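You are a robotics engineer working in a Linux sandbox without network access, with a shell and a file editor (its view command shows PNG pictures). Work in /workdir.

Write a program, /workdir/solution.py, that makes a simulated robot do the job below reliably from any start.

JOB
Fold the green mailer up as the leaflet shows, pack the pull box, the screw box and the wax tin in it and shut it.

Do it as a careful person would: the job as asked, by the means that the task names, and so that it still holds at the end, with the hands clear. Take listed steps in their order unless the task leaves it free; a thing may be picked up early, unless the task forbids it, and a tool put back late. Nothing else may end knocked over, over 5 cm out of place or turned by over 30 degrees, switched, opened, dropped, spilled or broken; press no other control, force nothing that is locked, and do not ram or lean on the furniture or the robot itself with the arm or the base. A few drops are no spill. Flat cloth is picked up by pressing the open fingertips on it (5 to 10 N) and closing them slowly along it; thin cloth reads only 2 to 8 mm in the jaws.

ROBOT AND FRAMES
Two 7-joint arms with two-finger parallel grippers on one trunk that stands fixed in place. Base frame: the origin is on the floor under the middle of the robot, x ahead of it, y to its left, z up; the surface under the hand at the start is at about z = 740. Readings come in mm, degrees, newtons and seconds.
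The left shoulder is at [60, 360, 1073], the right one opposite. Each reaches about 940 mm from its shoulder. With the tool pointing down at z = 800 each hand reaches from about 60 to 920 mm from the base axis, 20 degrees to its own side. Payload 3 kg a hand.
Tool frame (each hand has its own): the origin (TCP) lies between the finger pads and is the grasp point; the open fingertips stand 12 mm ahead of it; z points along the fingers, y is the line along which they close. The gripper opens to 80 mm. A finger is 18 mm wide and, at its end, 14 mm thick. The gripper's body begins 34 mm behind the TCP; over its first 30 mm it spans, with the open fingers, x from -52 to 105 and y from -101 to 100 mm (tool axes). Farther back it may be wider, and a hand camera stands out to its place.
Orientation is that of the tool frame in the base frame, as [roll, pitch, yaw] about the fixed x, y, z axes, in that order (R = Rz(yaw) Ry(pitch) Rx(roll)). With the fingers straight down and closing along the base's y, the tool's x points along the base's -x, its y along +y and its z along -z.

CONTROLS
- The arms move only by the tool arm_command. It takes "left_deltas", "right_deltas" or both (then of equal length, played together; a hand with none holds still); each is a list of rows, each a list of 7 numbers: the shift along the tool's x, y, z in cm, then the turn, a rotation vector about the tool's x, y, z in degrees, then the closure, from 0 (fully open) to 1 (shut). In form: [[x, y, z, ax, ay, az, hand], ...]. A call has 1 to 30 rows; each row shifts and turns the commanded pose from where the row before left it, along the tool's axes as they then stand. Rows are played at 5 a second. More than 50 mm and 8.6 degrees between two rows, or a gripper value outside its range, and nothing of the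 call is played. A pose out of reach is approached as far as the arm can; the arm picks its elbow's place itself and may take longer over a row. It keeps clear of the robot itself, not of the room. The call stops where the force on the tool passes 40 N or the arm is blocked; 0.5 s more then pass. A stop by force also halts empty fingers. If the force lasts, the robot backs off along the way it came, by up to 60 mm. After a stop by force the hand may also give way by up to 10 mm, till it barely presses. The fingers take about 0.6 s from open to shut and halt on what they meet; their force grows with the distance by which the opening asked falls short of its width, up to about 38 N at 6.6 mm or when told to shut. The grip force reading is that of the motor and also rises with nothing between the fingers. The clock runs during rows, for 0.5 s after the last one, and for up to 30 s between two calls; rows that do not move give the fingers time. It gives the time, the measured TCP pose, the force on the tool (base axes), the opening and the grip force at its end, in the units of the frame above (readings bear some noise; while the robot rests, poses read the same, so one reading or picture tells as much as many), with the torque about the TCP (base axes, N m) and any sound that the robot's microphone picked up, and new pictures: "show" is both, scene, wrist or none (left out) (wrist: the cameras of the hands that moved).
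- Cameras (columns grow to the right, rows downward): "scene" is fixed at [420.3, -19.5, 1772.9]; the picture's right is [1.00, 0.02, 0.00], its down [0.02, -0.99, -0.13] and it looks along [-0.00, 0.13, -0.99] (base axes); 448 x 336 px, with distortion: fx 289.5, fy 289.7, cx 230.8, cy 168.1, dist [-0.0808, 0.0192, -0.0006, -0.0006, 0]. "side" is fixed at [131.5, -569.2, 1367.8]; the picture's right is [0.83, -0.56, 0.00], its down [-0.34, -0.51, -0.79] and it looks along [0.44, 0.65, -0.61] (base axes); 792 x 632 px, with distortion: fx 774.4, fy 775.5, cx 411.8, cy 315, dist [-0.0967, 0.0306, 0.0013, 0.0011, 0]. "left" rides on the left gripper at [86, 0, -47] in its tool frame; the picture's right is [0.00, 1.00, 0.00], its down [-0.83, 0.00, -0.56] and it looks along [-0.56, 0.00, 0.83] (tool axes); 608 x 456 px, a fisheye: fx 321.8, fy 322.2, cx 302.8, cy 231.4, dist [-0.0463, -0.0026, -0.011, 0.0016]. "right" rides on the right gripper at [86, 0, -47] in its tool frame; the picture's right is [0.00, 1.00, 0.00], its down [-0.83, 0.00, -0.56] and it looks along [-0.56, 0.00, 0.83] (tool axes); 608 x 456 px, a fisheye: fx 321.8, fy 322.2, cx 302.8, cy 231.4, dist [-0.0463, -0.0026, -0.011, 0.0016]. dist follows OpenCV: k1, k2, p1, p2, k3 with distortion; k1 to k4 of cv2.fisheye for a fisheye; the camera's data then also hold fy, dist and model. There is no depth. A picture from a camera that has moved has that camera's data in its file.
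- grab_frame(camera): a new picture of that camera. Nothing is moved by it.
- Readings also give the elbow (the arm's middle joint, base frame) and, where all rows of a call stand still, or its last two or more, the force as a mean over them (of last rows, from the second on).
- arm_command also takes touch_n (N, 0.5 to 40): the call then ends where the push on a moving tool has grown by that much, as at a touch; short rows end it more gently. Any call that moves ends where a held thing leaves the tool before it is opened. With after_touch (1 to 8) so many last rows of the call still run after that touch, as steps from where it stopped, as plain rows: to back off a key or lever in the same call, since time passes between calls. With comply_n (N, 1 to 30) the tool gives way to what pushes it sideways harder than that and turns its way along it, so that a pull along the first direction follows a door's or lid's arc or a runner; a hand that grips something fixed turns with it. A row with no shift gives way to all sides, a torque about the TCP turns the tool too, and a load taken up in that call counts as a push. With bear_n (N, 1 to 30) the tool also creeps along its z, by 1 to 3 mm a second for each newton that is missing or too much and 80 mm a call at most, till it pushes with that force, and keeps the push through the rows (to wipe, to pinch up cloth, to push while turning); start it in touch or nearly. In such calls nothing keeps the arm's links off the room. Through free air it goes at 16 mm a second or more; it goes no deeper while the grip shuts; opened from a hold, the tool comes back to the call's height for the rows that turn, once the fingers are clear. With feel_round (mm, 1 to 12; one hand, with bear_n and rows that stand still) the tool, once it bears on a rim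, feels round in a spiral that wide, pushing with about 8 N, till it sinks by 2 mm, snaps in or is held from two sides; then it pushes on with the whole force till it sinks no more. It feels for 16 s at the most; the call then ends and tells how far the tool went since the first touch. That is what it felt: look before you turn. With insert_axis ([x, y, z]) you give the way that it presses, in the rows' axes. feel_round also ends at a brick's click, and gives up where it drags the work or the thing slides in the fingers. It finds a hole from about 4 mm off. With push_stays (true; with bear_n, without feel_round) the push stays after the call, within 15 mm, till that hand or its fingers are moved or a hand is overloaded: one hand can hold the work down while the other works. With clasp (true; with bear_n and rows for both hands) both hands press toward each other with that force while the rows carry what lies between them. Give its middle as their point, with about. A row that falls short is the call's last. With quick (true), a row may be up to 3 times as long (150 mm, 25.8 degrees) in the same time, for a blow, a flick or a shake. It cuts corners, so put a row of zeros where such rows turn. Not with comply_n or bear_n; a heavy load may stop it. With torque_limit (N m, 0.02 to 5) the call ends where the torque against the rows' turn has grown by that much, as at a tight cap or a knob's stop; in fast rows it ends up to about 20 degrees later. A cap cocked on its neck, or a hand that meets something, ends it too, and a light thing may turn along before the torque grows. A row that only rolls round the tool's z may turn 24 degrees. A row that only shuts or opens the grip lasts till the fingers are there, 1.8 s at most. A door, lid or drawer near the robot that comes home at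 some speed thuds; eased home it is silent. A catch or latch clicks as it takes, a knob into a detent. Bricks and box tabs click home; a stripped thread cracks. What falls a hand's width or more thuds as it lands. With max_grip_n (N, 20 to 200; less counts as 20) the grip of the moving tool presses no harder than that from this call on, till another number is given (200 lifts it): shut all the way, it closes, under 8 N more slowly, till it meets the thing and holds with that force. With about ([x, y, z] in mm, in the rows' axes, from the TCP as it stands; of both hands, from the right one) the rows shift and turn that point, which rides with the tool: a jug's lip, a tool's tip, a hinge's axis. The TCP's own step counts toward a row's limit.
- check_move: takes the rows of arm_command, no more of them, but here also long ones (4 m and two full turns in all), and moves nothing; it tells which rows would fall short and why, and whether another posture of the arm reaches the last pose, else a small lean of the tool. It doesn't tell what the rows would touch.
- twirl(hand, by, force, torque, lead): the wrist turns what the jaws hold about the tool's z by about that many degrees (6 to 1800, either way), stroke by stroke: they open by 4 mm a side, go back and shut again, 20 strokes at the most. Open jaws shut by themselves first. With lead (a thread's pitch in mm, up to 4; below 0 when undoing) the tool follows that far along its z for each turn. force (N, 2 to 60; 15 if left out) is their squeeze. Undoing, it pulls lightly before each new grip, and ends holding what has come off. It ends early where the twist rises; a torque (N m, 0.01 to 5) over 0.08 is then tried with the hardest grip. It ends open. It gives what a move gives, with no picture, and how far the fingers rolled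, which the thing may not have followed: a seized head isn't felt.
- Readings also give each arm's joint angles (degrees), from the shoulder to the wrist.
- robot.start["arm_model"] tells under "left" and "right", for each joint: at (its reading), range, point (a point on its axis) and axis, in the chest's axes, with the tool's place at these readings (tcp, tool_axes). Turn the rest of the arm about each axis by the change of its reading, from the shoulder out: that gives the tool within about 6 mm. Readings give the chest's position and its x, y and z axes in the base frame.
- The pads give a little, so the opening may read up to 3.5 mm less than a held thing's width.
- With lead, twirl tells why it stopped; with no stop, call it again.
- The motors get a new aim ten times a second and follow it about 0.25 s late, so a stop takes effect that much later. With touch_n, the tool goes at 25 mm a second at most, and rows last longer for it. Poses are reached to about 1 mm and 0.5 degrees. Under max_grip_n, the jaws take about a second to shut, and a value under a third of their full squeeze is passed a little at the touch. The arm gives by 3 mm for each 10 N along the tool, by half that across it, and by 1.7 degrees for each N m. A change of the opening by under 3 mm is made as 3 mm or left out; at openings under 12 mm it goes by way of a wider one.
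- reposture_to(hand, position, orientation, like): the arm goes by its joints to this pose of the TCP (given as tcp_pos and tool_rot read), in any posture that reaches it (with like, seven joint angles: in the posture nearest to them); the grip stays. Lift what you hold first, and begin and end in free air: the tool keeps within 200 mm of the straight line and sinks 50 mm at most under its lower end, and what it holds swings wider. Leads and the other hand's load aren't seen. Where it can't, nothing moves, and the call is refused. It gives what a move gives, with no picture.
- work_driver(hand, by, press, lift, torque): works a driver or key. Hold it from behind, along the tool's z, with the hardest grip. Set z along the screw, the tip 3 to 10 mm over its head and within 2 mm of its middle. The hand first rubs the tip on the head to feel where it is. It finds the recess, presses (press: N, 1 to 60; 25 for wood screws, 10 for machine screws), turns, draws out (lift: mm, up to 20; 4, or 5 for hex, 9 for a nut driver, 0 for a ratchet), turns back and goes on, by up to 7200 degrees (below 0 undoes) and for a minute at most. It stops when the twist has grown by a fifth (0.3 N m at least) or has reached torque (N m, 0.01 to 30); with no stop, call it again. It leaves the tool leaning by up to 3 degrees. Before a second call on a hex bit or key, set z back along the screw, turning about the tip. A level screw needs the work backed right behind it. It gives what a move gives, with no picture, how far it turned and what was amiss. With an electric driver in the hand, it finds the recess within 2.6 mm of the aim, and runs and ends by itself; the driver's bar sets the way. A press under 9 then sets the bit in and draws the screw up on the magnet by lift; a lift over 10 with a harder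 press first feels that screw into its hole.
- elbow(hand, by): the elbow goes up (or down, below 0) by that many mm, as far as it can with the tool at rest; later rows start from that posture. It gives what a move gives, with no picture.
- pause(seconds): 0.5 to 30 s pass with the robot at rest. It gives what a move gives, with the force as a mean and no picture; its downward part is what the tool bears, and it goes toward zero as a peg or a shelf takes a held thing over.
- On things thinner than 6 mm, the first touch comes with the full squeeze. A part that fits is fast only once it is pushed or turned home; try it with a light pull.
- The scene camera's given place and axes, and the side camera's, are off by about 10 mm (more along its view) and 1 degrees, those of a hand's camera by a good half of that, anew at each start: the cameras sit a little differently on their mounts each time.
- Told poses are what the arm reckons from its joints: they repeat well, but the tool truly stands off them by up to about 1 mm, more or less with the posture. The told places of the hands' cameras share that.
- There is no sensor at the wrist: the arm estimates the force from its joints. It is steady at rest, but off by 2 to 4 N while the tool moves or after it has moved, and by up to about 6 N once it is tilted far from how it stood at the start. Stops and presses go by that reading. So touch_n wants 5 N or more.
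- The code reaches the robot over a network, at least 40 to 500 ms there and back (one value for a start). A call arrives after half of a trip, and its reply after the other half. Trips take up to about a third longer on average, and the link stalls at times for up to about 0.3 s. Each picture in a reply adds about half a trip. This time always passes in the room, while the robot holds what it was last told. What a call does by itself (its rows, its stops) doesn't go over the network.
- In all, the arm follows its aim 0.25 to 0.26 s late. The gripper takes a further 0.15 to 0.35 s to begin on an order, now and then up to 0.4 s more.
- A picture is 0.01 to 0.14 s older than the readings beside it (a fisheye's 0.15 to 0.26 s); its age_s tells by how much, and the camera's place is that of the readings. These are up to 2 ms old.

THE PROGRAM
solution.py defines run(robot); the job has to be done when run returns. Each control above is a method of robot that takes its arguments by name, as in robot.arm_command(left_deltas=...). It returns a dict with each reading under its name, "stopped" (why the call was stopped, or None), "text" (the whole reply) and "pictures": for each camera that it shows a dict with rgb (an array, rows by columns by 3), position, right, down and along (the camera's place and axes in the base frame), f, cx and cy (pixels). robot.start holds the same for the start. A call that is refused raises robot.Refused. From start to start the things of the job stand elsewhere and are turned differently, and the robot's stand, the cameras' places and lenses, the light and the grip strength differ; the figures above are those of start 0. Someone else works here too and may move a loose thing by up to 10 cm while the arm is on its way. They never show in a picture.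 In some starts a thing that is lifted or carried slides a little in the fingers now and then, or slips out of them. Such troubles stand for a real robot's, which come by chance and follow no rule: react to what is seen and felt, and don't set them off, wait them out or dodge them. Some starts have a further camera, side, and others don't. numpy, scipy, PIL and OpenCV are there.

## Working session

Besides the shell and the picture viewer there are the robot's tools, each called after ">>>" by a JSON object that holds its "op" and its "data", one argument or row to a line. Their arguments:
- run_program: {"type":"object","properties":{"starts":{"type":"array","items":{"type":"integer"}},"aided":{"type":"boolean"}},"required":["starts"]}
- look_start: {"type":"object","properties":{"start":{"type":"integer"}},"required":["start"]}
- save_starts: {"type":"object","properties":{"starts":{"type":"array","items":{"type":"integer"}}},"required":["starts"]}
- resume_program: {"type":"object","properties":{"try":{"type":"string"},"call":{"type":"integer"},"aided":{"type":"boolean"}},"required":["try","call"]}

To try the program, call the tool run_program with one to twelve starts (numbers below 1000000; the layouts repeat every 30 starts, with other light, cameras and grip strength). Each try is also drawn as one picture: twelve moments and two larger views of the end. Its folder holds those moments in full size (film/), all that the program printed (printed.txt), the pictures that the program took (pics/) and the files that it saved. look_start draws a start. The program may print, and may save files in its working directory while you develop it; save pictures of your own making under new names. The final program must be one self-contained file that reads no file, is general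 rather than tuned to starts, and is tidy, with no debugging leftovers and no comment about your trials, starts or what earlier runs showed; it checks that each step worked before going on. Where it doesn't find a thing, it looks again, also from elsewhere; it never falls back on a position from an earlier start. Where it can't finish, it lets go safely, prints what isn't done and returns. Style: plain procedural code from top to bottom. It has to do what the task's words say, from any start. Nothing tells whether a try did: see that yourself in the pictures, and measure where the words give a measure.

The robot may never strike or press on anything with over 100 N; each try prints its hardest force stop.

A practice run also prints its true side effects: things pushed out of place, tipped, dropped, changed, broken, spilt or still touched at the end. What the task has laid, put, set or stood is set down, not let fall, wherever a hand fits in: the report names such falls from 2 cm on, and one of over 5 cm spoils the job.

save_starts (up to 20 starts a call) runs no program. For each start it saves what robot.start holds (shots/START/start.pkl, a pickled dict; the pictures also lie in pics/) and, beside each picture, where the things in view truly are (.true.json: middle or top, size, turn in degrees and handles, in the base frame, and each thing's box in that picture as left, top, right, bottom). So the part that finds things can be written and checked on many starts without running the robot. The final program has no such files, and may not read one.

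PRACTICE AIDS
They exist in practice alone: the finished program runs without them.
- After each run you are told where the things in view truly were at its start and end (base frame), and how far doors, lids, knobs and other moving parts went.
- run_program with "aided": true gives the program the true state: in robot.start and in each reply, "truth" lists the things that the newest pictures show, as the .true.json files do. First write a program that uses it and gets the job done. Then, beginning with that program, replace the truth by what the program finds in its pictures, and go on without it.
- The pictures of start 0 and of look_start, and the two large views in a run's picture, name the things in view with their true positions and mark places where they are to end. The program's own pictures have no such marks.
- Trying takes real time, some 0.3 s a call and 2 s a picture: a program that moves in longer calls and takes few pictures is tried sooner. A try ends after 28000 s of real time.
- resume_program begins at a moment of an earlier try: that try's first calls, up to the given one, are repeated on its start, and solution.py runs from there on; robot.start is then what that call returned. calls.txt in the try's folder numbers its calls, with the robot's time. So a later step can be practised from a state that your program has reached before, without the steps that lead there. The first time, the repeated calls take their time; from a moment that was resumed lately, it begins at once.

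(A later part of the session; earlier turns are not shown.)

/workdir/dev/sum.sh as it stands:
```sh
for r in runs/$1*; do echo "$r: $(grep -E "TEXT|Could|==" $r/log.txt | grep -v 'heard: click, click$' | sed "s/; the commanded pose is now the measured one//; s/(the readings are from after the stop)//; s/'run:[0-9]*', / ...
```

>>> {"op": "run_program", "data": {
  "starts": [5,14,25,11,12,13],
  "aided": true
}}

```text
start 5: the program ran to its end; ended at 1308 s after 542 calls; force stops 0; side effects: none; picture: runs/064_start5/film.png
truly, at the start (base frame, mm): green mailer middle [530.0, 63.0, 741.0], turned -91.0 degrees; pull box middle [690.0, 393.0, 753.0], turned 155.0 degrees; green mailer inside top [534.0, 63.0, 743.0], turned -91.0 degrees; screw box middle [587.0, -278.0, 748.0], turned -101.0 degrees; wax tin middle [677.0, -294.0, 749.0], turned -102.0 degrees; green mailer right inner wall middle [527.0, -125.0, 741.0], turned to 0.0 degrees (shut 90.0, open 0.0); green mailer left back ear middle [617.0, 177.0, 741.0], turned to 0.0 degrees (shut 90.0, open 0.0); green mailer right wall top middle [528.0, -93.0, 741.0], turned to 0.0 degrees (shut 90.0, open 0.0); green mailer left inner wall middle [534.0, 251.0, 741.0], turned to 0.0 degrees (shut 90.0, open 0.0); green mailer left lid wing middle [704.0, 164.0, 741.0], turned to 0.0 degrees (shut 90.0, open 0.0); green mailer left wall top middle [533.0, 219.0, 741.0], turned to 0.0 degrees (shut 90.0, open 0.0); green mailer left outer wall middle [533.0, 186.0, 741.0], turned to -0.0 degrees (shut 90.0, open 0.0); green mailer right back ear middle [613.0, -53.0, 741.0], turned to 0.0 degrees (shut 90.0, open 0.0); green mailer right outer wall middle [528.0, -60.0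, 741.0], turned to -0.0 degrees (shut 90.0, open 0.0); green mailer right lid wing middle [700.0, -43.0, 741.0], turned to 0.0 degrees (shut 90.0, open 0.0); green mailer back wall middle [617.0, 62.0, 741.0], turned to -0.0 degrees (shut 90.0, open 0.0)
truly, at the end (base frame, mm): green mailer middle [494.0, -1.0, 741.0], turned -89.0 degrees; pull box middle [524.0, -1.0, 756.0], turned 91.0 degrees; green mailer inside top [498.0, -1.0, 743.0], turned -89.0 degrees; screw box middle [481.0, 26.0, 751.0], turned -90.0 degrees; wax tin middle [473.0, -34.0, 752.0], turned -141.0 degrees; green mailer right wall top middle [494.0, -91.0, 800.0], turned to 92.7 degrees (shut 90.0, open 0.0); green mailer left wall top middle [493.0, 89.0, 800.0], turned to 92.1 degrees (shut 90.0, open 0.0); green mailer right outer wall middle [495.0, -94.0, 771.0], turned to 89.5 degrees (shut 90.0, open 0.0); green mailer left outer wall middle [493.0, 93.0, 771.0], turned to 89.5 degrees (shut 90.0, open 0.0); green mailer right lid wing middle [495.0, -83.0, 776.0], turned to 89.0 degrees (shut 90.0, open 0.0); green mailer right inner wall middle [494.0, -87.0, 771.0], turned to 86.6 degrees (shut 90.0, open 0.0); green mailer right front ear middle [463.0, -91.0, 770.0], turned to 89.5 degrees (shut 90.0, open 0.0); green mailer left lid wing middle [494.0, 82.0, 777.0], turned to 89.0 degrees (shut 90.0, open 0.0); green mailer left inner wall middle [493.0, 86.0, 771.0], turned to 87.2 degrees (shut 90.0, open 0.0); green mailer left back ear middle [524.0, 90.0, 769.0], turned to 89.5 degrees (shut 90.0, open 0.0); green mailer left front ear middle [461.0, 89.0, 770.0], turned to 89.5 degrees (shut 90.0, open 0.0)
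truly, parts that move: green mailer right inner wall turns from 90 (shut) to 0 (open) degrees: 0 at the start, -0.1 to 101.7 on the way, 86.6 at the end; green mailer left back ear turns from 90 (shut) to 0 (open) degrees: 0 at the start, -0.1 to 136.3 on the way, 89.5 at the end; green mailer right wall top turns from 90 (shut) to 0 (open) degrees: 0 at the start, -0.1 to 98.1 on the way, 92.7 at the end; green mailer left inner wall turns from 90 (shut) to 0 (open) degrees: 0 at the start, 0 to 110.9 on the way, 87.2 at the end; green mailer left lid wing turns from 90 (shut) to 0 (open) degrees: 0 at the start, 0 to 148.2 on the way, 89 at the end; green mailer left wall top turns from 90 (shut) to 0 (open) degrees: 0 at the start, 0 to 99 on the way, 92.1 at the end; green mailer left outer wall turns from 90 (shut) to 0 (open) degrees: -0 at the start, -0 to 90.4 on the way, 89.5 at the end; green mailer right back ear turns from 90 (shut) to 0 (open) degrees: 0 at the start, -0.4 to 146.5 on the way, 89.5 at the end
Could not clear the space round it: stopped in row 8 (right hand): the held thing left the tool; the commanded pose is now the measured one
Could not pack the wax tin: stopped in row 8 (right hand): the held thing left the tool; the commanded pose is now the measured one
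ok

start 14: the program ran to its end; ended at 1138 s after 504 calls; force stops 0; side effects: none; picture: runs/064_start14/film.png
truly, at the start (base frame, mm): green mailer middle [614.0, -21.0, 741.0], turned -53.0 degrees; pull box middle [714.0, 364.0, 753.0], turned -85.0 degrees; green mailer inside top [617.0, -19.0, 743.0], turned -53.0 degrees; screw box middle [625.0, -254.0, 748.0], turned -103.0 degrees; wax tin middle [741.0, -304.0, 749.0], turned -94.0 degrees; green mailer right front ear middle [615.0, -164.0, 741.0], turned to -0.0 degrees (shut 90.0, open 0.0); green mailer right inner wall middle [727.0, -171.0, 741.0], turned to 0.0 degrees (shut 90.0, open 0.0); green mailer right wall top middle [708.0, -146.0, 741.0], turned to 0.0 degrees (shut 90.0, open 0.0); green mailer right outer wall middle [688.0, -119.0, 741.0], turned to -0.0 degrees (shut 90.0, open 0.0); green mailer left inner wall middle [500.0, 129.0, 741.0], turned to 0.0 degrees (shut 90.0, open 0.0); green mailer left wall top middle [520.0, 103.0, 741.0], turned to 0.0 degrees (shut 90.0, open 0.0); green mailer left back ear middle [612.0, 121.0, 741.0], turned to 0.0 degrees (shut 90.0, open 0.0); green mailer left outer wall middle [540.0, 77.0, 741.0], turned to -0.0 degrees (shut 90.0, open 0.0); green mailer front wall middle [545.0, -73.0, 741.0], turned to 0.0 degrees (shut 90.0, open 0.0); green mailer left lid wing middle [688.0, 165.0, 741.0], turned to 0.0 degrees (shut 90.0, open 0.0); green mailer right back ear middle [751.0, -62.0, 741.0], turned to 0.0 degrees (shut 90.0, open 0.0)
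truly, at the end (base frame, mm): green mailer middle [489.0, -2.0, 741.0], turned -90.0 degrees; pull box middle [519.0, -4.0, 756.0], turned -90.0 degrees; green mailer inside top [493.0, -2.0, 743.0], turned -90.0 degrees; screw box middle [477.0, 25.0, 751.0], turned -90.0 degrees; wax tin middle [468.0, -34.0, 752.0], turned -119.0 degrees; green mailer right wall top middle [489.0, -93.0, 800.0], turned to 92.5 degrees (shut 90.0, open 0.0); green mailer left wall top middle [488.0, 88.0, 801.0], turned to 90.0 degrees (shut 90.0, open 0.0); green mailer right outer wall middle [489.0, -96.0, 771.0], turned to 89.5 degrees (shut 90.0, open 0.0); green mailer left outer wall middle [488.0, 91.0, 771.0], turned to 89.5 degrees (shut 90.0, open 0.0); green mailer right lid wing middle [489.0, -85.0, 776.0], turned to 89.0 degrees (shut 90.0, open 0.0); green mailer right inner wall middle [489.0, -89.0, 771.0], turned to 86.8 degrees (shut 90.0, open 0.0); green mailer right back ear middle [520.0, -92.0, 769.0], turned to 89.5 degrees (shut 90.0, open 0.0); green mailer right front ear middle [457.0, -93.0, 770.0], turned to 89.5 degrees (shut 90.0, open 0.0); green mailer left lid wing middle [489.0, 80.0, 777.0], turned to 89.0 degrees (shut 90.0, open 0.0); green mailer left inner wall middle [488.0, 84.0, 772.0], turned to 89.3 degrees (shut 90.0, open 0.0); green mailer left back ear middle [519.0, 88.0, 769.0], turned to 89.5 degrees (shut 90.0, open 0.0)
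truly, parts that move: green mailer right front ear turns from 90 (shut) to 0 (open) degrees: -0 at the start, -45.1 to 145.5 on the way, 89.5 at the end; green mailer right inner wall turns from 90 (shut) to 0 (open) degrees: 0 at the start, -0.8 to 110 on the way, 86.8 at the end; green mailer right wall top turns from 90 (shut) to 0 (open) degrees: 0 at the start, -1.1 to 98.1 on the way, 92.5 at the end; green mailer right outer wall turns from 90 (shut) to 0 (open) degrees: -0 at the start, -1.9 to 90.4 on the way, 89.5 at the end; green mailer left inner wall turns from 90 (shut) to 0 (open) degrees: 0 at the start, -0.9 to 110.5 on the way, 89.3 at the end; green mailer left wall top turns from 90 (shut) to 0 (open) degrees: 0 at the start, -0.8 to 98.2 on the way, 90 at the end; green mailer left back ear turns from 90 (shut) to 0 (open) degrees: 0 at the start, -0.1 to 134.1 on the way, 89.5 at the end; green mailer left outer wall turns from 90 (shut) to 0 (open) degrees: -0 at the start, -0.1 to 90.5 on the way, 89.5 at the end
Could not pack the wax tin: stopped in row 4 (right hand): the held thing left the tool; the commanded pose is now the measured one
ok

start 25: the program ran to its end; ended at 1123 s after 511 calls; force stops 0; side effects: none; picture: runs/064_start25/film.png
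truly, at the start (base frame, mm): green mailer middle [421.0, -119.0, 741.0], turned -57.0 degrees; pull box middle [504.0, 175.0, 753.0], turned -177.0 degrees; green mailer inside top [425.0, -117.0, 743.0], turned -57.0 degrees; screw box middle [429.0, -419.0, 748.0], turned -97.0 degrees; wax tin middle [496.0, -374.0, 749.0], turned -107.0 degrees; green mailer left lid wing middle [510.0, 61.0, 741.0], turned to 0.0 degrees (shut 90.0, open 0.0); green mailer lid middle [565.0, -27.0, 741.0], turned to -0.0 degrees (shut 90.0, open 0.0); green mailer back wall middle [494.0, -72.0, 741.0], turned to -0.0 degrees (shut 90.0, open 0.0); green mailer tuck flap middle [633.0, 17.0, 741.0], turned to -0.0 degrees (shut 90.0, open 0.0); green mailer left back ear middle [431.0, 24.0, 741.0], turned to 0.0 degrees (shut 90.0, open 0.0); green mailer right lid wing middle [622.0, -114.0, 741.0], turned to 0.0 degrees (shut 90.0, open 0.0); green mailer left outer wall middle [355.0, -15.0, 741.0], turned to -0.0 degrees (shut 90.0, open 0.0); green mailer right back ear middle [555.0, -170.0, 741.0], turned to 0.0 degrees (shut 90.0, open 0.0); green mailer left wall top middle [337.0, 12.0, 741.0], turned to 0.0 degrees (shut 90.0, open 0.0); green mailer left inner wall middle [320.0, 39.0, 741.0], turned to 0.0 degrees (shut 90.0, open 0.0); mailer leaflet middle [851.0, -13.0, 873.0], turned -102.0 degrees
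truly, at the end (base frame, mm): green mailer middle [448.0, -2.0, 741.0], turned -90.0 degrees; pull box middle [478.0, -3.0, 756.0], turned 90.0 degrees; green mailer inside top [452.0, -2.0, 743.0], turned -90.0 degrees; screw box middle [435.0, 25.0, 751.0], turned -90.0 degrees; wax tin middle [429.0, -34.0, 752.0], turned -135.0 degrees; green mailer right wall top middle [449.0, -92.0, 800.0], turned to 93.9 degrees (shut 90.0, open 0.0); green mailer left wall top middle [448.0, 89.0, 800.0], turned to 91.0 degrees (shut 90.0, open 0.0); green mailer right outer wall middle [449.0, -95.0, 771.0], turned to 89.6 degrees (shut 90.0, open 0.0); green mailer left outer wall middle [448.0, 92.0, 771.0], turned to 89.5 degrees (shut 90.0, open 0.0); green mailer right lid wing middle [450.0, -84.0, 776.0], turned to 89.0 degrees (shut 90.0, open 0.0); green mailer right inner wall middle [449.0, -88.0, 771.0], turned to 85.4 degrees (shut 90.0, open 0.0); green mailer right front ear middle [417.0, -92.0, 770.0], turned to 89.5 degrees (shut 90.0, open 0.0); green mailer right back ear middle [480.0, -91.0, 769.0], turned to 89.5 degrees (shut 90.0, open 0.0); green mailer left lid wing middle [448.0, 81.0, 777.0], turned to 89.0 degrees (shut 90.0, open 0.0); green mailer left inner wall middle [448.0, 85.0, 771.0], turned to 88.3 degrees (shut 90.0, open 0.0); green mailer left back ear middle [479.0, 89.0, 769.0], turned to 89.5 degrees (shut 90.0, open 0.0)
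truly, parts that move: green mailer left lid wing turns from 90 (shut) to 0 (open) degrees: 0 at the start, 0 to 147.4 on the way, 89 at the end; green mailer lid turns from 90 (shut) to 0 (open) degrees: -0 at the start, -108.3 to 91.4 on the way, 91.3 at the end; green mailer back wall turns from 90 (shut) to 0 (open) degrees: -0 at the start, -0 to 137.1 on the way, 91.1 at the end; green mailer tuck flap turns from 90 (shut) to 0 (open) degrees: -0 at the start, -0.3 to 109.3 on the way, 88.2 at the end; green mailer left back ear turns from 90 (shut) to 0 (open) degrees: 0 at the start, 0 to 135 on the way, 89.5 at the end; green mailer right lid wing turns from 90 (shut) to 0 (open) degrees: 0 at the start, 0 to 147.8 on the way, 89 at the end; green mailer left outer wall turns from 90 (shut) to 0 (open) degrees: -0 at the start, -0 to 90.5 on the way, 89.5 at the end; green mailer right back ear turns from 90 (shut) to 0 (open) degrees: 0 at the start, -0.4 to 146.3 on the way, 89.5 at the end
Could not pack the pull box: the fingers missed the pull box
ok

start 11: the program ran to its end; ended at 1171 s after 531 calls; force stops 0; side effects: none; picture: runs/064_start11/film.png
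truly, at the start (base frame, mm): green mailer middle [469.0, -113.0, 741.0], turned -105.0 degrees; pull box middle [550.0, 231.0, 753.0], turned -53.0 degrees; green mailer inside top [473.0, -114.0, 743.0], turned -105.0 degrees; screw box middle [434.0, -423.0, 748.0], turned -94.0 degrees; wax tin middle [542.0, -395.0, 749.0], turned -104.0 degrees; green mailer right inner wall middle [422.0, -295.0, 741.0], turned to 0.0 degrees (shut 90.0, open 0.0); green mailer right wall top middle [430.0, -264.0, 741.0], turned to 0.0 degrees (shut 90.0, open 0.0); green mailer right outer wall middle [438.0, -232.0, 741.0], turned to -0.0 degrees (shut 90.0, open 0.0); green mailer right front ear middle [358.0, -203.0, 741.0], turned to -0.0 degrees (shut 90.0, open 0.0); green mailer right back ear middle [522.0, -246.0, 741.0], turned to 0.0 degrees (shut 90.0, open 0.0); green mailer left wall top middle [509.0, 38.0, 741.0], turned to 0.0 degrees (shut 90.0, open 0.0); green mailer left inner wall middle [517.0, 69.0, 741.0], turned to 0.0 degrees (shut 90.0, open 0.0); green mailer left outer wall middle [500.0, 6.0, 741.0], turned to -0.0 degrees (shut 90.0, open 0.0); green mailer left front ear middle [416.0, 19.0, 741.0], turned to -0.0 degrees (shut 90.0, open 0.0); green mailer left back ear middle [580.0, -23.0, 741.0], turned to 0.0 degrees (shut 90.0, open 0.0); green mailer right lid wing middle [609.0, -257.0, 741.0], turned to 0.0 degrees (shut 90.0, open 0.0)
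truly, at the end (base frame, mm): green mailer middle [449.0, -1.0, 741.0], turned -89.0 degrees; pull box middle [479.0, 1.0, 756.0], turned -89.0 degrees; green mailer inside top [453.0, -1.0, 743.0], turned -89.0 degrees; screw box middle [437.0, 27.0, 751.0], turned -89.0 degrees; wax tin middle [429.0, -33.0, 752.0], turned -143.0 degrees; green mailer right wall top middle [451.0, -91.0, 800.0], turned to 92.6 degrees (shut 90.0, open 0.0); green mailer left wall top middle [448.0, 89.0, 800.0], turned to 90.5 degrees (shut 90.0, open 0.0); green mailer right outer wall middle [451.0, -95.0, 771.0], turned to 89.5 degrees (shut 90.0, open 0.0); green mailer left outer wall middle [448.0, 92.0, 771.0], turned to 89.5 degrees (shut 90.0, open 0.0); green mailer right lid wing middle [451.0, -84.0, 776.0], turned to 89.0 degrees (shut 90.0, open 0.0); green mailer right front ear middle [419.0, -92.0, 770.0], turned to 89.5 degrees (shut 90.0, open 0.0); green mailer right inner wall middle [450.0, -88.0, 771.0], turned to 86.7 degrees (shut 90.0, open 0.0); green mailer right back ear middle [482.0, -91.0, 769.0], turned to 89.5 degrees (shut 90.0, open 0.0); green mailer left lid wing middle [448.0, 81.0, 777.0], turned to 89.0 degrees (shut 90.0, open 0.0); green mailer left inner wall middle [448.0, 85.0, 771.0], turned to 88.8 degrees (shut 90.0, open 0.0); green mailer left back ear middle [479.0, 89.0, 769.0], turned to 89.5 degrees (shut 90.0, open 0.0)
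truly, parts that move: green mailer right inner wall turns from 90 (shut) to 0 (open) degrees: 0 at the start, -0.8 to 105.9 on the way, 86.7 at the end; green mailer right wall top turns from 90 (shut) to 0 (open) degrees: 0 at the start, -0.7 to 98.2 on the way, 92.6 at the end; green mailer right outer wall turns from 90 (shut) to 0 (open) degrees: -0 at the start, -2 to 90.4 on the way, 89.5 at the end; green mailer right front ear turns from 90 (shut) to 0 (open) degrees: -0 at the start, -43.7 to 144.5 on the way, 89.5 at the end; green mailer right back ear turns from 90 (shut) to 0 (open) degrees: 0 at the start, -0.4 to 147.8 on the way, 89.5 at the end; green mailer left wall top turns from 90 (shut) to 0 (open) degrees: 0 at the start, 0 to 98 on the way, 90.5 at the end; green mailer left inner wall turns from 90 (shut) to 0 (open) degrees: 0 at the start, 0 to 110.1 on the way, 88.8 at the end; green mailer left outer wall turns from 90 (shut) to 0 (open) degrees: -0 at the start, -0.2 to 90.4 on the way, 89.5 at the end
Could not pack the pull box: the fingers missed the pull box
Could not pack the wax tin: stopped in row 9 (right hand): the held thing left the tool; the commanded pose is now the measured one
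ok

start 12: the program ran to its end; ended at 1171 s after 508 calls; force stops 0; side effects: none; picture: runs/064_start12/film.png
truly, at the start (base frame, mm): green mailer middle [399.0, 92.0, 741.0], turned -86.0 degrees; pull box middle [524.0, 343.0, 753.0], turned -174.0 degrees; green mailer inside top [403.0, 92.0, 743.0], turned -86.0 degrees; screw box middle [439.0, -258.0, 748.0], turned -104.0 degrees; wax tin middle [547.0, -245.0, 749.0], turned -64.0 degrees; green mailer left lid wing middle [563.0, 207.0, 741.0], turned to 0.0 degrees (shut 90.0, open 0.0); green mailer left back ear middle [476.0, 212.0, 741.0], turned to 0.0 degrees (shut 90.0, open 0.0); green mailer left wall top middle [389.0, 247.0, 741.0], turned to 0.0 degrees (shut 90.0, open 0.0); green mailer left inner wall middle [386.0, 280.0, 741.0], turned to 0.0 degrees (shut 90.0, open 0.0); green mailer left outer wall middle [391.0, 215.0, 741.0], turned to -0.0 degrees (shut 90.0, open 0.0); green mailer lid middle [569.0, 103.0, 741.0], turned to -0.0 degrees (shut 90.0, open 0.0); green mailer back wall middle [485.0, 98.0, 741.0], turned to -0.0 degrees (shut 90.0, open 0.0); green mailer tuck flap middle [649.0, 108.0, 741.0], turned to -0.0 degrees (shut 90.0, open 0.0); mailer leaflet middle [830.0, 168.0, 873.0], turned -93.0 degrees; green mailer right inner wall middle [411.0, -96.0, 741.0], turned to 0.0 degrees (shut 90.0, open 0.0); green mailer left front ear middle [307.0, 201.0, 741.0], turned to -0.0 degrees (shut 90.0, open 0.0)
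truly, at the end (base frame, mm): green mailer middle [448.0, -1.0, 741.0], turned -90.0 degrees; pull box middle [478.0, 0.0, 756.0], turned 90.0 degrees; green mailer inside top [452.0, -1.0, 743.0], turned -90.0 degrees; screw box middle [434.0, 27.0, 751.0], turned -89.0 degrees; wax tin middle [428.0, -31.0, 752.0], turned -93.0 degrees; green mailer right wall top middle [448.0, -91.0, 800.0], turned to 92.7 degrees (shut 90.0, open 0.0); green mailer left wall top middle [447.0, 89.0, 800.0], turned to 93.5 degrees (shut 90.0, open 0.0); green mailer right outer wall middle [448.0, -94.0, 771.0], turned to 89.5 degrees (shut 90.0, open 0.0); green mailer left outer wall middle [447.0, 93.0, 771.0], turned to 89.5 degrees (shut 90.0, open 0.0); green mailer right lid wing middle [449.0, -83.0, 776.0], turned to 89.0 degrees (shut 90.0, open 0.0); green mailer right inner wall middle [448.0, -87.0, 771.0], turned to 86.6 degrees (shut 90.0, open 0.0); green mailer right front ear middle [416.0, -91.0, 770.0], turned to 89.5 degrees (shut 90.0, open 0.0); green mailer right back ear middle [479.0, -91.0, 769.0], turned to 89.5 degrees (shut 90.0, open 0.0); green mailer left lid wing middle [448.0, 82.0, 777.0], turned to 89.0 degrees (shut 90.0, open 0.0); green mailer left inner wall middle [447.0, 86.0, 771.0], turned to 85.8 degrees (shut 90.0, open 0.0); green mailer left back ear middle [478.0, 89.0, 769.0], turned to 89.5 degrees (shut 90.0, open 0.0)
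truly, parts that move: green mailer left lid wing turns from 90 (shut) to 0 (open) degrees: 0 at the start, 0 to 148.2 on the way, 89 at the end; green mailer left back ear turns from 90 (shut) to 0 (open) degrees: 0 at the start, 0 to 136.7 on the way, 89.5 at the end; green mailer left wall top turns from 90 (shut) to 0 (open) degrees: 0 at the start, 0 to 98.1 on the way, 93.5 at the end; green mailer left inner wall turns from 90 (shut) to 0 (open) degrees: 0 at the start, 0 to 102.5 on the way, 85.8 at the end; green mailer left outer wall turns from 90 (shut) to 0 (open) degrees: -0 at the start, -0 to 90.5 on the way, 89.5 at the end; green mailer lid turns from 90 (shut) to 0 (open) degrees: -0 at the start, -109.1 to 91.3 on the way, 91.3 at the end; green mailer back wall turns from 90 (shut) to 0 (open) degrees: -0 at the start, -0 to 138.1 on the way, 91.1 at the end; green mailer tuck flap turns from 90 (shut) to 0 (open) degrees: -0 at the start, -0.3 to 109.2 on the way, 88.3 at the end
Could not pack the screw box: the fingers missed the screw box
ok

start 13: the program ran to its end; ended at 1196 s after 482 calls; force stops 0; side effects: none; picture: runs/064_start13/film.png
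truly, at the start (base frame, mm): green mailer middle [383.0, -53.0, 741.0], turned -120.0 degrees; pull box middle [515.0, 230.0, 753.0], turned 38.0 degrees; green mailer inside top [387.0, -54.0, 743.0], turned -120.0 degrees; screw box middle [454.0, -373.0, 748.0], turned -109.0 degrees; wax tin middle [529.0, -337.0, 749.0], turned -79.0 degrees; green mailer left inner wall middle [477.0, 111.0, 741.0], turned to 0.0 degrees (shut 90.0, open 0.0); green mailer left wall top middle [461.0, 83.0, 741.0], turned to 0.0 degrees (shut 90.0, open 0.0); green mailer right lid wing middle [480.0, -228.0, 741.0], turned to 0.0 degrees (shut 90.0, open 0.0); green mailer left outer wall middle [445.0, 54.0, 741.0], turned to -0.0 degrees (shut 90.0, open 0.0); green mailer left back ear middle [514.0, 5.0, 741.0], turned to 0.0 degrees (shut 90.0, open 0.0); green mailer tuck flap middle [601.0, -178.0, 741.0], turned to -0.0 degrees (shut 90.0, open 0.0); green mailer left front ear middle [367.0, 89.0, 741.0], turned to -0.0 degrees (shut 90.0, open 0.0); green mailer lid middle [531.0, -137.0, 741.0], turned to -0.0 degrees (shut 90.0, open 0.0); green mailer left lid wing middle [584.0, -48.0, 741.0], turned to 0.0 degrees (shut 90.0, open 0.0); green mailer right back ear middle [400.0, -194.0, 741.0], turned to 0.0 degrees (shut 90.0, open 0.0); green mailer back wall middle [458.0, -95.0, 741.0], turned to -0.0 degrees (shut 90.0, open 0.0)
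truly, at the end (base frame, mm): green mailer middle [449.0, -1.0, 741.0], turned -89.0 degrees; pull box middle [479.0, 1.0, 756.0], turned -90.0 degrees; green mailer inside top [453.0, -1.0, 743.0], turned -89.0 degrees; screw box middle [437.0, 26.0, 751.0], turned -89.0 degrees; wax tin middle [429.0, -32.0, 752.0], turned -108.0 degrees; green mailer right wall top middle [450.0, -92.0, 800.0], turned to 92.9 degrees (shut 90.0, open 0.0); green mailer left wall top middle [448.0, 89.0, 800.0], turned to 90.8 degrees (shut 90.0, open 0.0); green mailer right outer wall middle [450.0, -95.0, 771.0], turned to 89.5 degrees (shut 90.0, open 0.0); green mailer left outer wall middle [448.0, 92.0, 771.0], turned to 89.5 degrees (shut 90.0, open 0.0); green mailer right lid wing middle [450.0, -84.0, 776.0], turned to 89.0 degrees (shut 90.0, open 0.0); green mailer right inner wall middle [450.0, -88.0, 771.0], turned to 86.4 degrees (shut 90.0, open 0.0); green mailer right front ear middle [418.0, -92.0, 770.0], turned to 89.5 degrees (shut 90.0, open 0.0); green mailer right back ear middle [481.0, -91.0, 769.0], turned to 89.5 degrees (shut 90.0, open 0.0); green mailer left lid wing middle [449.0, 81.0, 777.0], turned to 89.0 degrees (shut 90.0, open 0.0); green mailer left inner wall middle [448.0, 85.0, 771.0], turned to 88.5 degrees (shut 90.0, open 0.0); green mailer left back ear middle [479.0, 89.0, 769.0], turned to 89.5 degrees (shut 90.0, open 0.0)
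truly, parts that move: green mailer left inner wall turns from 90 (shut) to 0 (open) degrees: 0 at the start, 0 to 109.7 on the way, 88.5 at the end; green mailer left wall top turns from 90 (shut) to 0 (open) degrees: 0 at the start, 0 to 98 on the way, 90.8 at the end; green mailer right lid wing turns from 90 (shut) to 0 (open) degrees: 0 at the start, 0 to 148.3 on the way, 89 at the end; green mailer left outer wall turns from 90 (shut) to 0 (open) degrees: -0 at the start, -0 to 90.5 on the way, 89.5 at the end; green mailer left back ear turns from 90 (shut) to 0 (open) degrees: 0 at the start, -0.1 to 136.5 on the way, 89.5 at the end; green mailer tuck flap turns from 90 (shut) to 0 (open) degrees: -0 at the start, -0 to 109.2 on the way, 88.2 at the end; green mailer left front ear turns from 90 (shut) to 0 (open) degrees: -0 at the start, -45.4 to 144.6 on the way, 89.5 at the end; green mailer lid turns from 90 (shut) to 0 (open) degrees: -0 at the start, -108.1 to 91.4 on the way, 91.4 at the end
ok
```

```bash
cd /workdir; sh dev/sum.sh 064; wc -l src/*.py; cat mk.sh
```

```text
runs/064_start11: 0 1 2 3 4 5 6 7 8 9 Could not pack the pull box: the fingers missed the pull box ['pack:1198', 'lay_across:1167', 'pick:694', 'require:32'] 10 11 12   TEXT 1004.0 stopped in row 9 (right hand): the held thing left the tool Could not pack the wax tin: stopped in row 9 (right hand): the held thing left the tool ['pack:1198', 'lay_in_front:1182', 'bring_in:1161', 'go:170', 'go_both:165', 'play:1364', 'play:138',  13 14 
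runs/064_start12: 0 1 2 3 4 5 6 7 8 9 10 11 Could not pack the screw box: the fingers missed the screw box ['pack:1198', 'lay_in_front:1178', 'pick:694', 'require:32'] 12 13 14 
runs/064_start13: 0 1 2 3 4 5 6 7 8 9 10 11 12 13 14 
runs/064_start14: 0 1 2   TEXT astray 254.0 right 7.9 F13 3 4 5 6 7 8 9 10 11 12   TEXT 989.9 stopped in row 4 (right hand): the held thing left the tool Could not pack the wax tin: stopped in row 4 (right hand): the held thing left the tool ['pack:1198', 'lay_in_front:1178', 'pick:695', 'play:1364', 'play:138', 'require:32'] 13 14 
runs/064_start25: 0 1 2 3 4 5 6 7 8 9 Could not pack the pull box: the fingers missed the pull box ['pack:1198', 'lay_across:1167', 'pick:694', 'require:32'] 10 11 12 13 14 
runs/064_start5: 0   TEXT 85.7 stopped in row 8 (right hand): the held thing left the tool Could not clear the space round it: stopped in row 8 (right hand): the held thing left the tool ['clear_space:734', 'set_aside:723', 'play:1364', 'play:138', 'require:32'] 1 2 3 4 5 6 7 8 9 10 11 12   TEXT 1121.5 stopped in row 8 (right hand): the held thing left the tool Could not pack the wax tin: stopped in row 8 (right hand): the held thing left the tool ['pack:1198', 'lay_in_front:1182', 'bring_in:1161', 'go:170', 'go_both:165', 'play:1364', 'play:138',  13 14 
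  237 src/1_base.py
  290 src/2_vision.py
  240 src/3_prepare.py
  281 src/4_tray.py
  215 src/5_lid.py
   42 src/9_run.py
 1305 total
# sh mk.sh FIRST LAST TRIES [run folder]  -> debug build;  sh mk.sh final -> clean build
if [ "$1" = final ]; then cat src/*.py > solution.py; exit; fi
cat src/*.py dev/dbg.py > solution.py; if [ -n "$X" ]; then cat dev/$X.py >> solution.py; fi
python - "$@" >> solution.py <<'P'
import sys,base64
f,l,t=map(int,sys.argv[1:4]); st=None
if len(sys.argv)>4:
    st=base64.b64encode(open(f'runs/{sys.argv[4]}/state_{f-1}.pkl','rb').read()).decode()
    import re
    tm=[x.split()[2] for x in open(f'runs/{sys.argv[4]}/log.txt') if x.startswith(f'== {f-1} ')][0]
    print([x.strip() for x in open(f'runs/{sys.argv[4]}/calls.txt') if abs(float(x.split()[1])-float(tm))<3],tm,file=sys.stderr)
print(f'FIRST, LAST, TRIES, STATE = {f}, {l}, {t}, {st!r}')
P
```

```bash
cd /workdir; cat src/1_base.py
```

```text
"""Folds the green mailer, packs the pull box, the screw box and the wax tin in it and shuts it.

Lengths are in mm and angles in degrees. Most places are given in the mailer's frame: u runs from the middle
of its floor toward the lid, v to the left and w up from the table. A side is +1 (left) or -1 (right).
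Creases spring back by about half, so each is bent well past its final angle and held there for a while.
"""
import re

import cv2
import numpy as np
from scipy.spatial.transform import Rotation

TABLE = 740.0
HANDS = ('left', 'right')
SIDE = {'left': 1, 'right': -1}
OTHER = {'left': 'right', 'right': 'left'}
ELBOW_UP = [10, 0, 0, 135, 0, 45, 10]
UP, ACROSS = np.array([0., 0., 1.]), np.array([0., 1., 0.])
DWELL = 20
THINGS = {'pull box': (110, 48, 27), 'screw box': (56, 36, 17), 'wax tin': (49, 49, 18)}

# What is known: the last readings, each hand's aim, the scene's model and the things' places.
S = {}


class Setback(Exception):
    """A step did not go as planned."""


def require(condition, problem):
    if not condition:
        raise Setback(problem)


# ---------------------------------------------------------------- geometry

def sind(angle):
    return np.sin(np.radians(angle))


def cosd(angle):
    return np.cos(np.radians(angle))


def wrap(angle, period=360):
    return (angle + period / 2) % period - period / 2


def rot(axis, angle):
    return cv2.Rodrigues(np.asarray(axis, float) * np.radians(angle))[0]


def axes(z, x):
    return np.column_stack([x, np.cross(z, x), z])


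def downward(heading, pitch=0, roll=0):
    """Fingers down with the camera toward the heading; the tips then swing toward the tool's x and y."""
    return axes(-UP, [cosd(heading), sind(heading), 0]) @ rot([0, 1, 0], pitch) @ rot([1, 0, 0], -roll)


def astride(angle, side):
    """Fingers astride a panel that has risen by this angle from lying toward the front."""
    return axes([cosd(angle), 0, -sind(angle)], [0, side, 0])


def from_side(side, lean, roll):
    """The wrist leans out to a side; the camera is on top at roll 0 and in front at roll 90."""
    top = np.array([0, -side * cosd(lean), sind(lean)])
    return axes([0, -side * sind(lean), -cosd(lean)], cosd(roll) * top - [sind(roll), 0, 0])


def put(point, R, local=(0, 0, 12), opening=None):
    """The waypoint that brings a point of the tool to a place."""
    return np.asarray(point, float) - R @ local, R, opening


def touch(point, normal, R, local=(0, 0, 12), half=(9, 14), opening=None):
    """The waypoint at which a fingertip of this half size just meets a panel through the point."""
    slant = np.abs(R.T @ normal)
    return put(np.add(point, np.multiply(normal, 1.5 + slant[:2] @ half)), R, local, opening)


# ---------------------------------------------------------------- motion

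def measured(hand):
    reading = S['reading']
    return np.array(reading[hand + '_tcp_pos']), Rotation.from_euler('xyz', reading[hand + '_tool_rot'], True).as_matrix()


def width(hand):
    return S['reading'][hand + '_width']


def note(reading):
    S['reading'], S['views'] = reading, None
    S['clicks'] += sum(line.count('click') for line in reading['text'].splitlines() if line.startswith('heard'))


def rest(seconds):
    note(S['robot'].pause(seconds=seconds))


def subdivide(paths, step, turn):
    """Cuts the hands' waypoints (place, axes, opening; None keeps one) into poses one row apart."""
    poses = {hand: [S['aim'][hand]] for hand in paths}
    for waypoints in zip(*paths.values()):
        legs, count = {}, 1
        for hand, waypoint in zip(paths, waypoints):
            last = poses[hand][-1]
            p, R, opening = (old if new is None else new for old, new in zip(last, waypoint))
            shift, spin = p - last[0], Rotation.from_matrix(last[1].T @ R).as_rotvec(True)
            count = int(max(count, np.ceil(np.linalg.norm(shift) / step - 1e-6), np.ceil(np.linalg.norm(spin) / turn - 1e-6)))
            legs[hand] = last[0], last[1], shift, spin, opening
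        for hand, (p, R, shift, spin, opening) in legs.items():
            poses[hand] += [(p + shift * k / count, R @ rot(spin, k / count), opening) for k in range(1, count + 1)]
    return poses


def row(before, after):
    shift = before[1].T @ (after[0] - before[0]) / 10
    spin = Rotation.from_matrix(before[1].T @ after[1]).as_rotvec(True)
    return [float(value) for value in (*shift, *spin, 1 - after[2] / 80)]


def play(paths, step=35, turn=8, **limits):
    """Moves the hands together through waypoints in the base frame; an open hand may lose touch on the way."""
    poses = subdivide(paths, step, turn)
    for first in range(0, len(next(iter(poses.values()))) - 1, 30):
        parts = {hand: path[first:first + 31] for hand, path in poses.items()}
        note(S['robot'].arm_command(**{hand + '_deltas': list(map(row, part, part[1:])) for hand, part in parts.items()}, **limits))
        stop = S['reading']['stopped'] or ('out of reach' if 'out of reach' in S['reading']['text'] else None)
        for hand, part in parts.items():
            give = 4 + 0.35 * np.linalg.norm(S['reading'][hand + '_force'])
            astray = np.linalg.norm(measured(hand)[0] - part[-1][0]) > give
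            S['aim'][hand] = (*measured(hand), part[-1][2]) if stop or astray else part[-1]
        if stop:
            require('held thing left' in stop and all(S['aim'][hand][2] for hand in HANDS if hand in stop), stop)
            done = first + int(re.search(r'\d+', stop).group())
            return play({hand: path[done:] for hand, path in poses.items()}, step, turn, **limits)


def mailer_frame():
    model = S['model']
    return np.array([model['x'], model['y'], TABLE]), rot(UP, model['yaw'])


def to_base(waypoint):
    (origin, turn), (p, R, opening) = mailer_frame(), waypoint
    return None if p is None else origin + turn @ p, None if R is None else turn @ R, opening


def aim(hand):
    """The hand's commanded place and axes in the mailer's frame."""
    (origin, turn), (p, R, _) = mailer_frame(), S['aim'][hand]
    return turn.T @ (p - origin), turn.T @ R


def lag(hand):
    """How far the hand stands off its commanded place, in the mailer's frame."""
    return mailer_frame()[1].T @ (measured(hand)[0] - S['aim'][hand][0])


def go_both(paths, **pace):
    play({hand: [to_base(waypoint) for waypoint in path] for hand, path in paths.items()}, **pace)


def go(hand, *waypoints, **pace):
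    """Moves one hand through waypoints in the mailer's frame."""
    go_both({hand: waypoints}, **pace)


def shift(hand, *offsets, **pace):
    """Moves one hand through places counted from where it is, in the mailer's axes."""
    go(hand, *[(aim(hand)[0] + offset, None, None) for offset in offsets], **pace)


def grip(hand, opening):
    play({hand: [(None, None, opening)]})


def swing(hand, waypoint):
    """Takes an empty hand by its joints to a high waypoint in the base frame, with the elbow up."""
    p, R, opening = waypoint
    if np.linalg.norm(S['aim'][hand][0] - p) > 0.1 or not np.allclose(S['aim'][hand][1], R, atol=1e-3):
        orientation = Rotation.from_matrix(R).as_euler('xyz', True).tolist()
        note(S['robot'].reposture_to(hand=hand, position=list(map(float, p)), orientation=orientation, like=ELBOW_UP))
        S['aim'][hand] = (*measured(hand), S['aim'][hand][2]) if S['reading']['stopped'] else (np.array(p, float), R, S['aim'][hand][2])
        require(not S['reading']['stopped'], S['reading']['stopped'])
    if opening != S['aim'][hand][2]:
        grip(hand, opening)


def rise(hand, height=280):
    p = S['aim'][hand][0]
    if p[2] < TABLE + height - 1:
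        play({hand: [(np.array([p[0], p[1], TABLE + height]), None, None)]})


def ready(hand, place, R, opening):
    """Lifts an empty hand and sets it at a high place in the mailer's frame."""
    rise(hand, min(place[2], 250))
    swing(hand, to_base((place, R, opening)))


def make_way(hand):
    """Parks an empty hand far out on its side, unless it is there already."""
    if SIDE[hand] * S['aim'][hand][0][1] < 370 or S['aim'][hand][0][2] < TABLE + 250:
        rise(hand)
        swing(hand, (np.array([500, 380 * SIDE[hand], TABLE + 310]), downward(90 * SIDE[hand]), 80))


def withdraw():
    """Sets down what is held, lets go and backs both hands out to their sides, well above the table."""
    rest(1)
    for hand in HANDS:
        if S['aim'][hand][2] == 0 and width(hand) > 25:
            try:
                play({hand: [(np.append(S['aim'][hand][0][:2], TABLE + 14), None, None)]}, step=5, touch_n=7)
            except (Setback, S['robot'].Refused):
                pass
        opening = min(80, width(hand) + 12)
        S['aim'][hand] = (*S['aim'][hand][:2], opening)
        p, R, _ = S['aim'][hand]
        for waypoint in [(p, R, opening), (p - 50 * R[:, 2], R, opening)] if p[2] < TABLE + 260 else []:
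            try:
                play({hand: [waypoint]}, step=10)
            except (Setback, S['robot'].Refused) as problem:
                print(f'The {hand} hand could not back out: {problem}')
    for hand in HANDS:
        try:
            rise(hand)
            play({hand: [(np.array([500, 300 * SIDE[hand], TABLE + 310]), None, None)]})
        except (Setback, S['robot'].Refused) as problem:
            print(f'The {hand} hand could not leave: {problem}')
```

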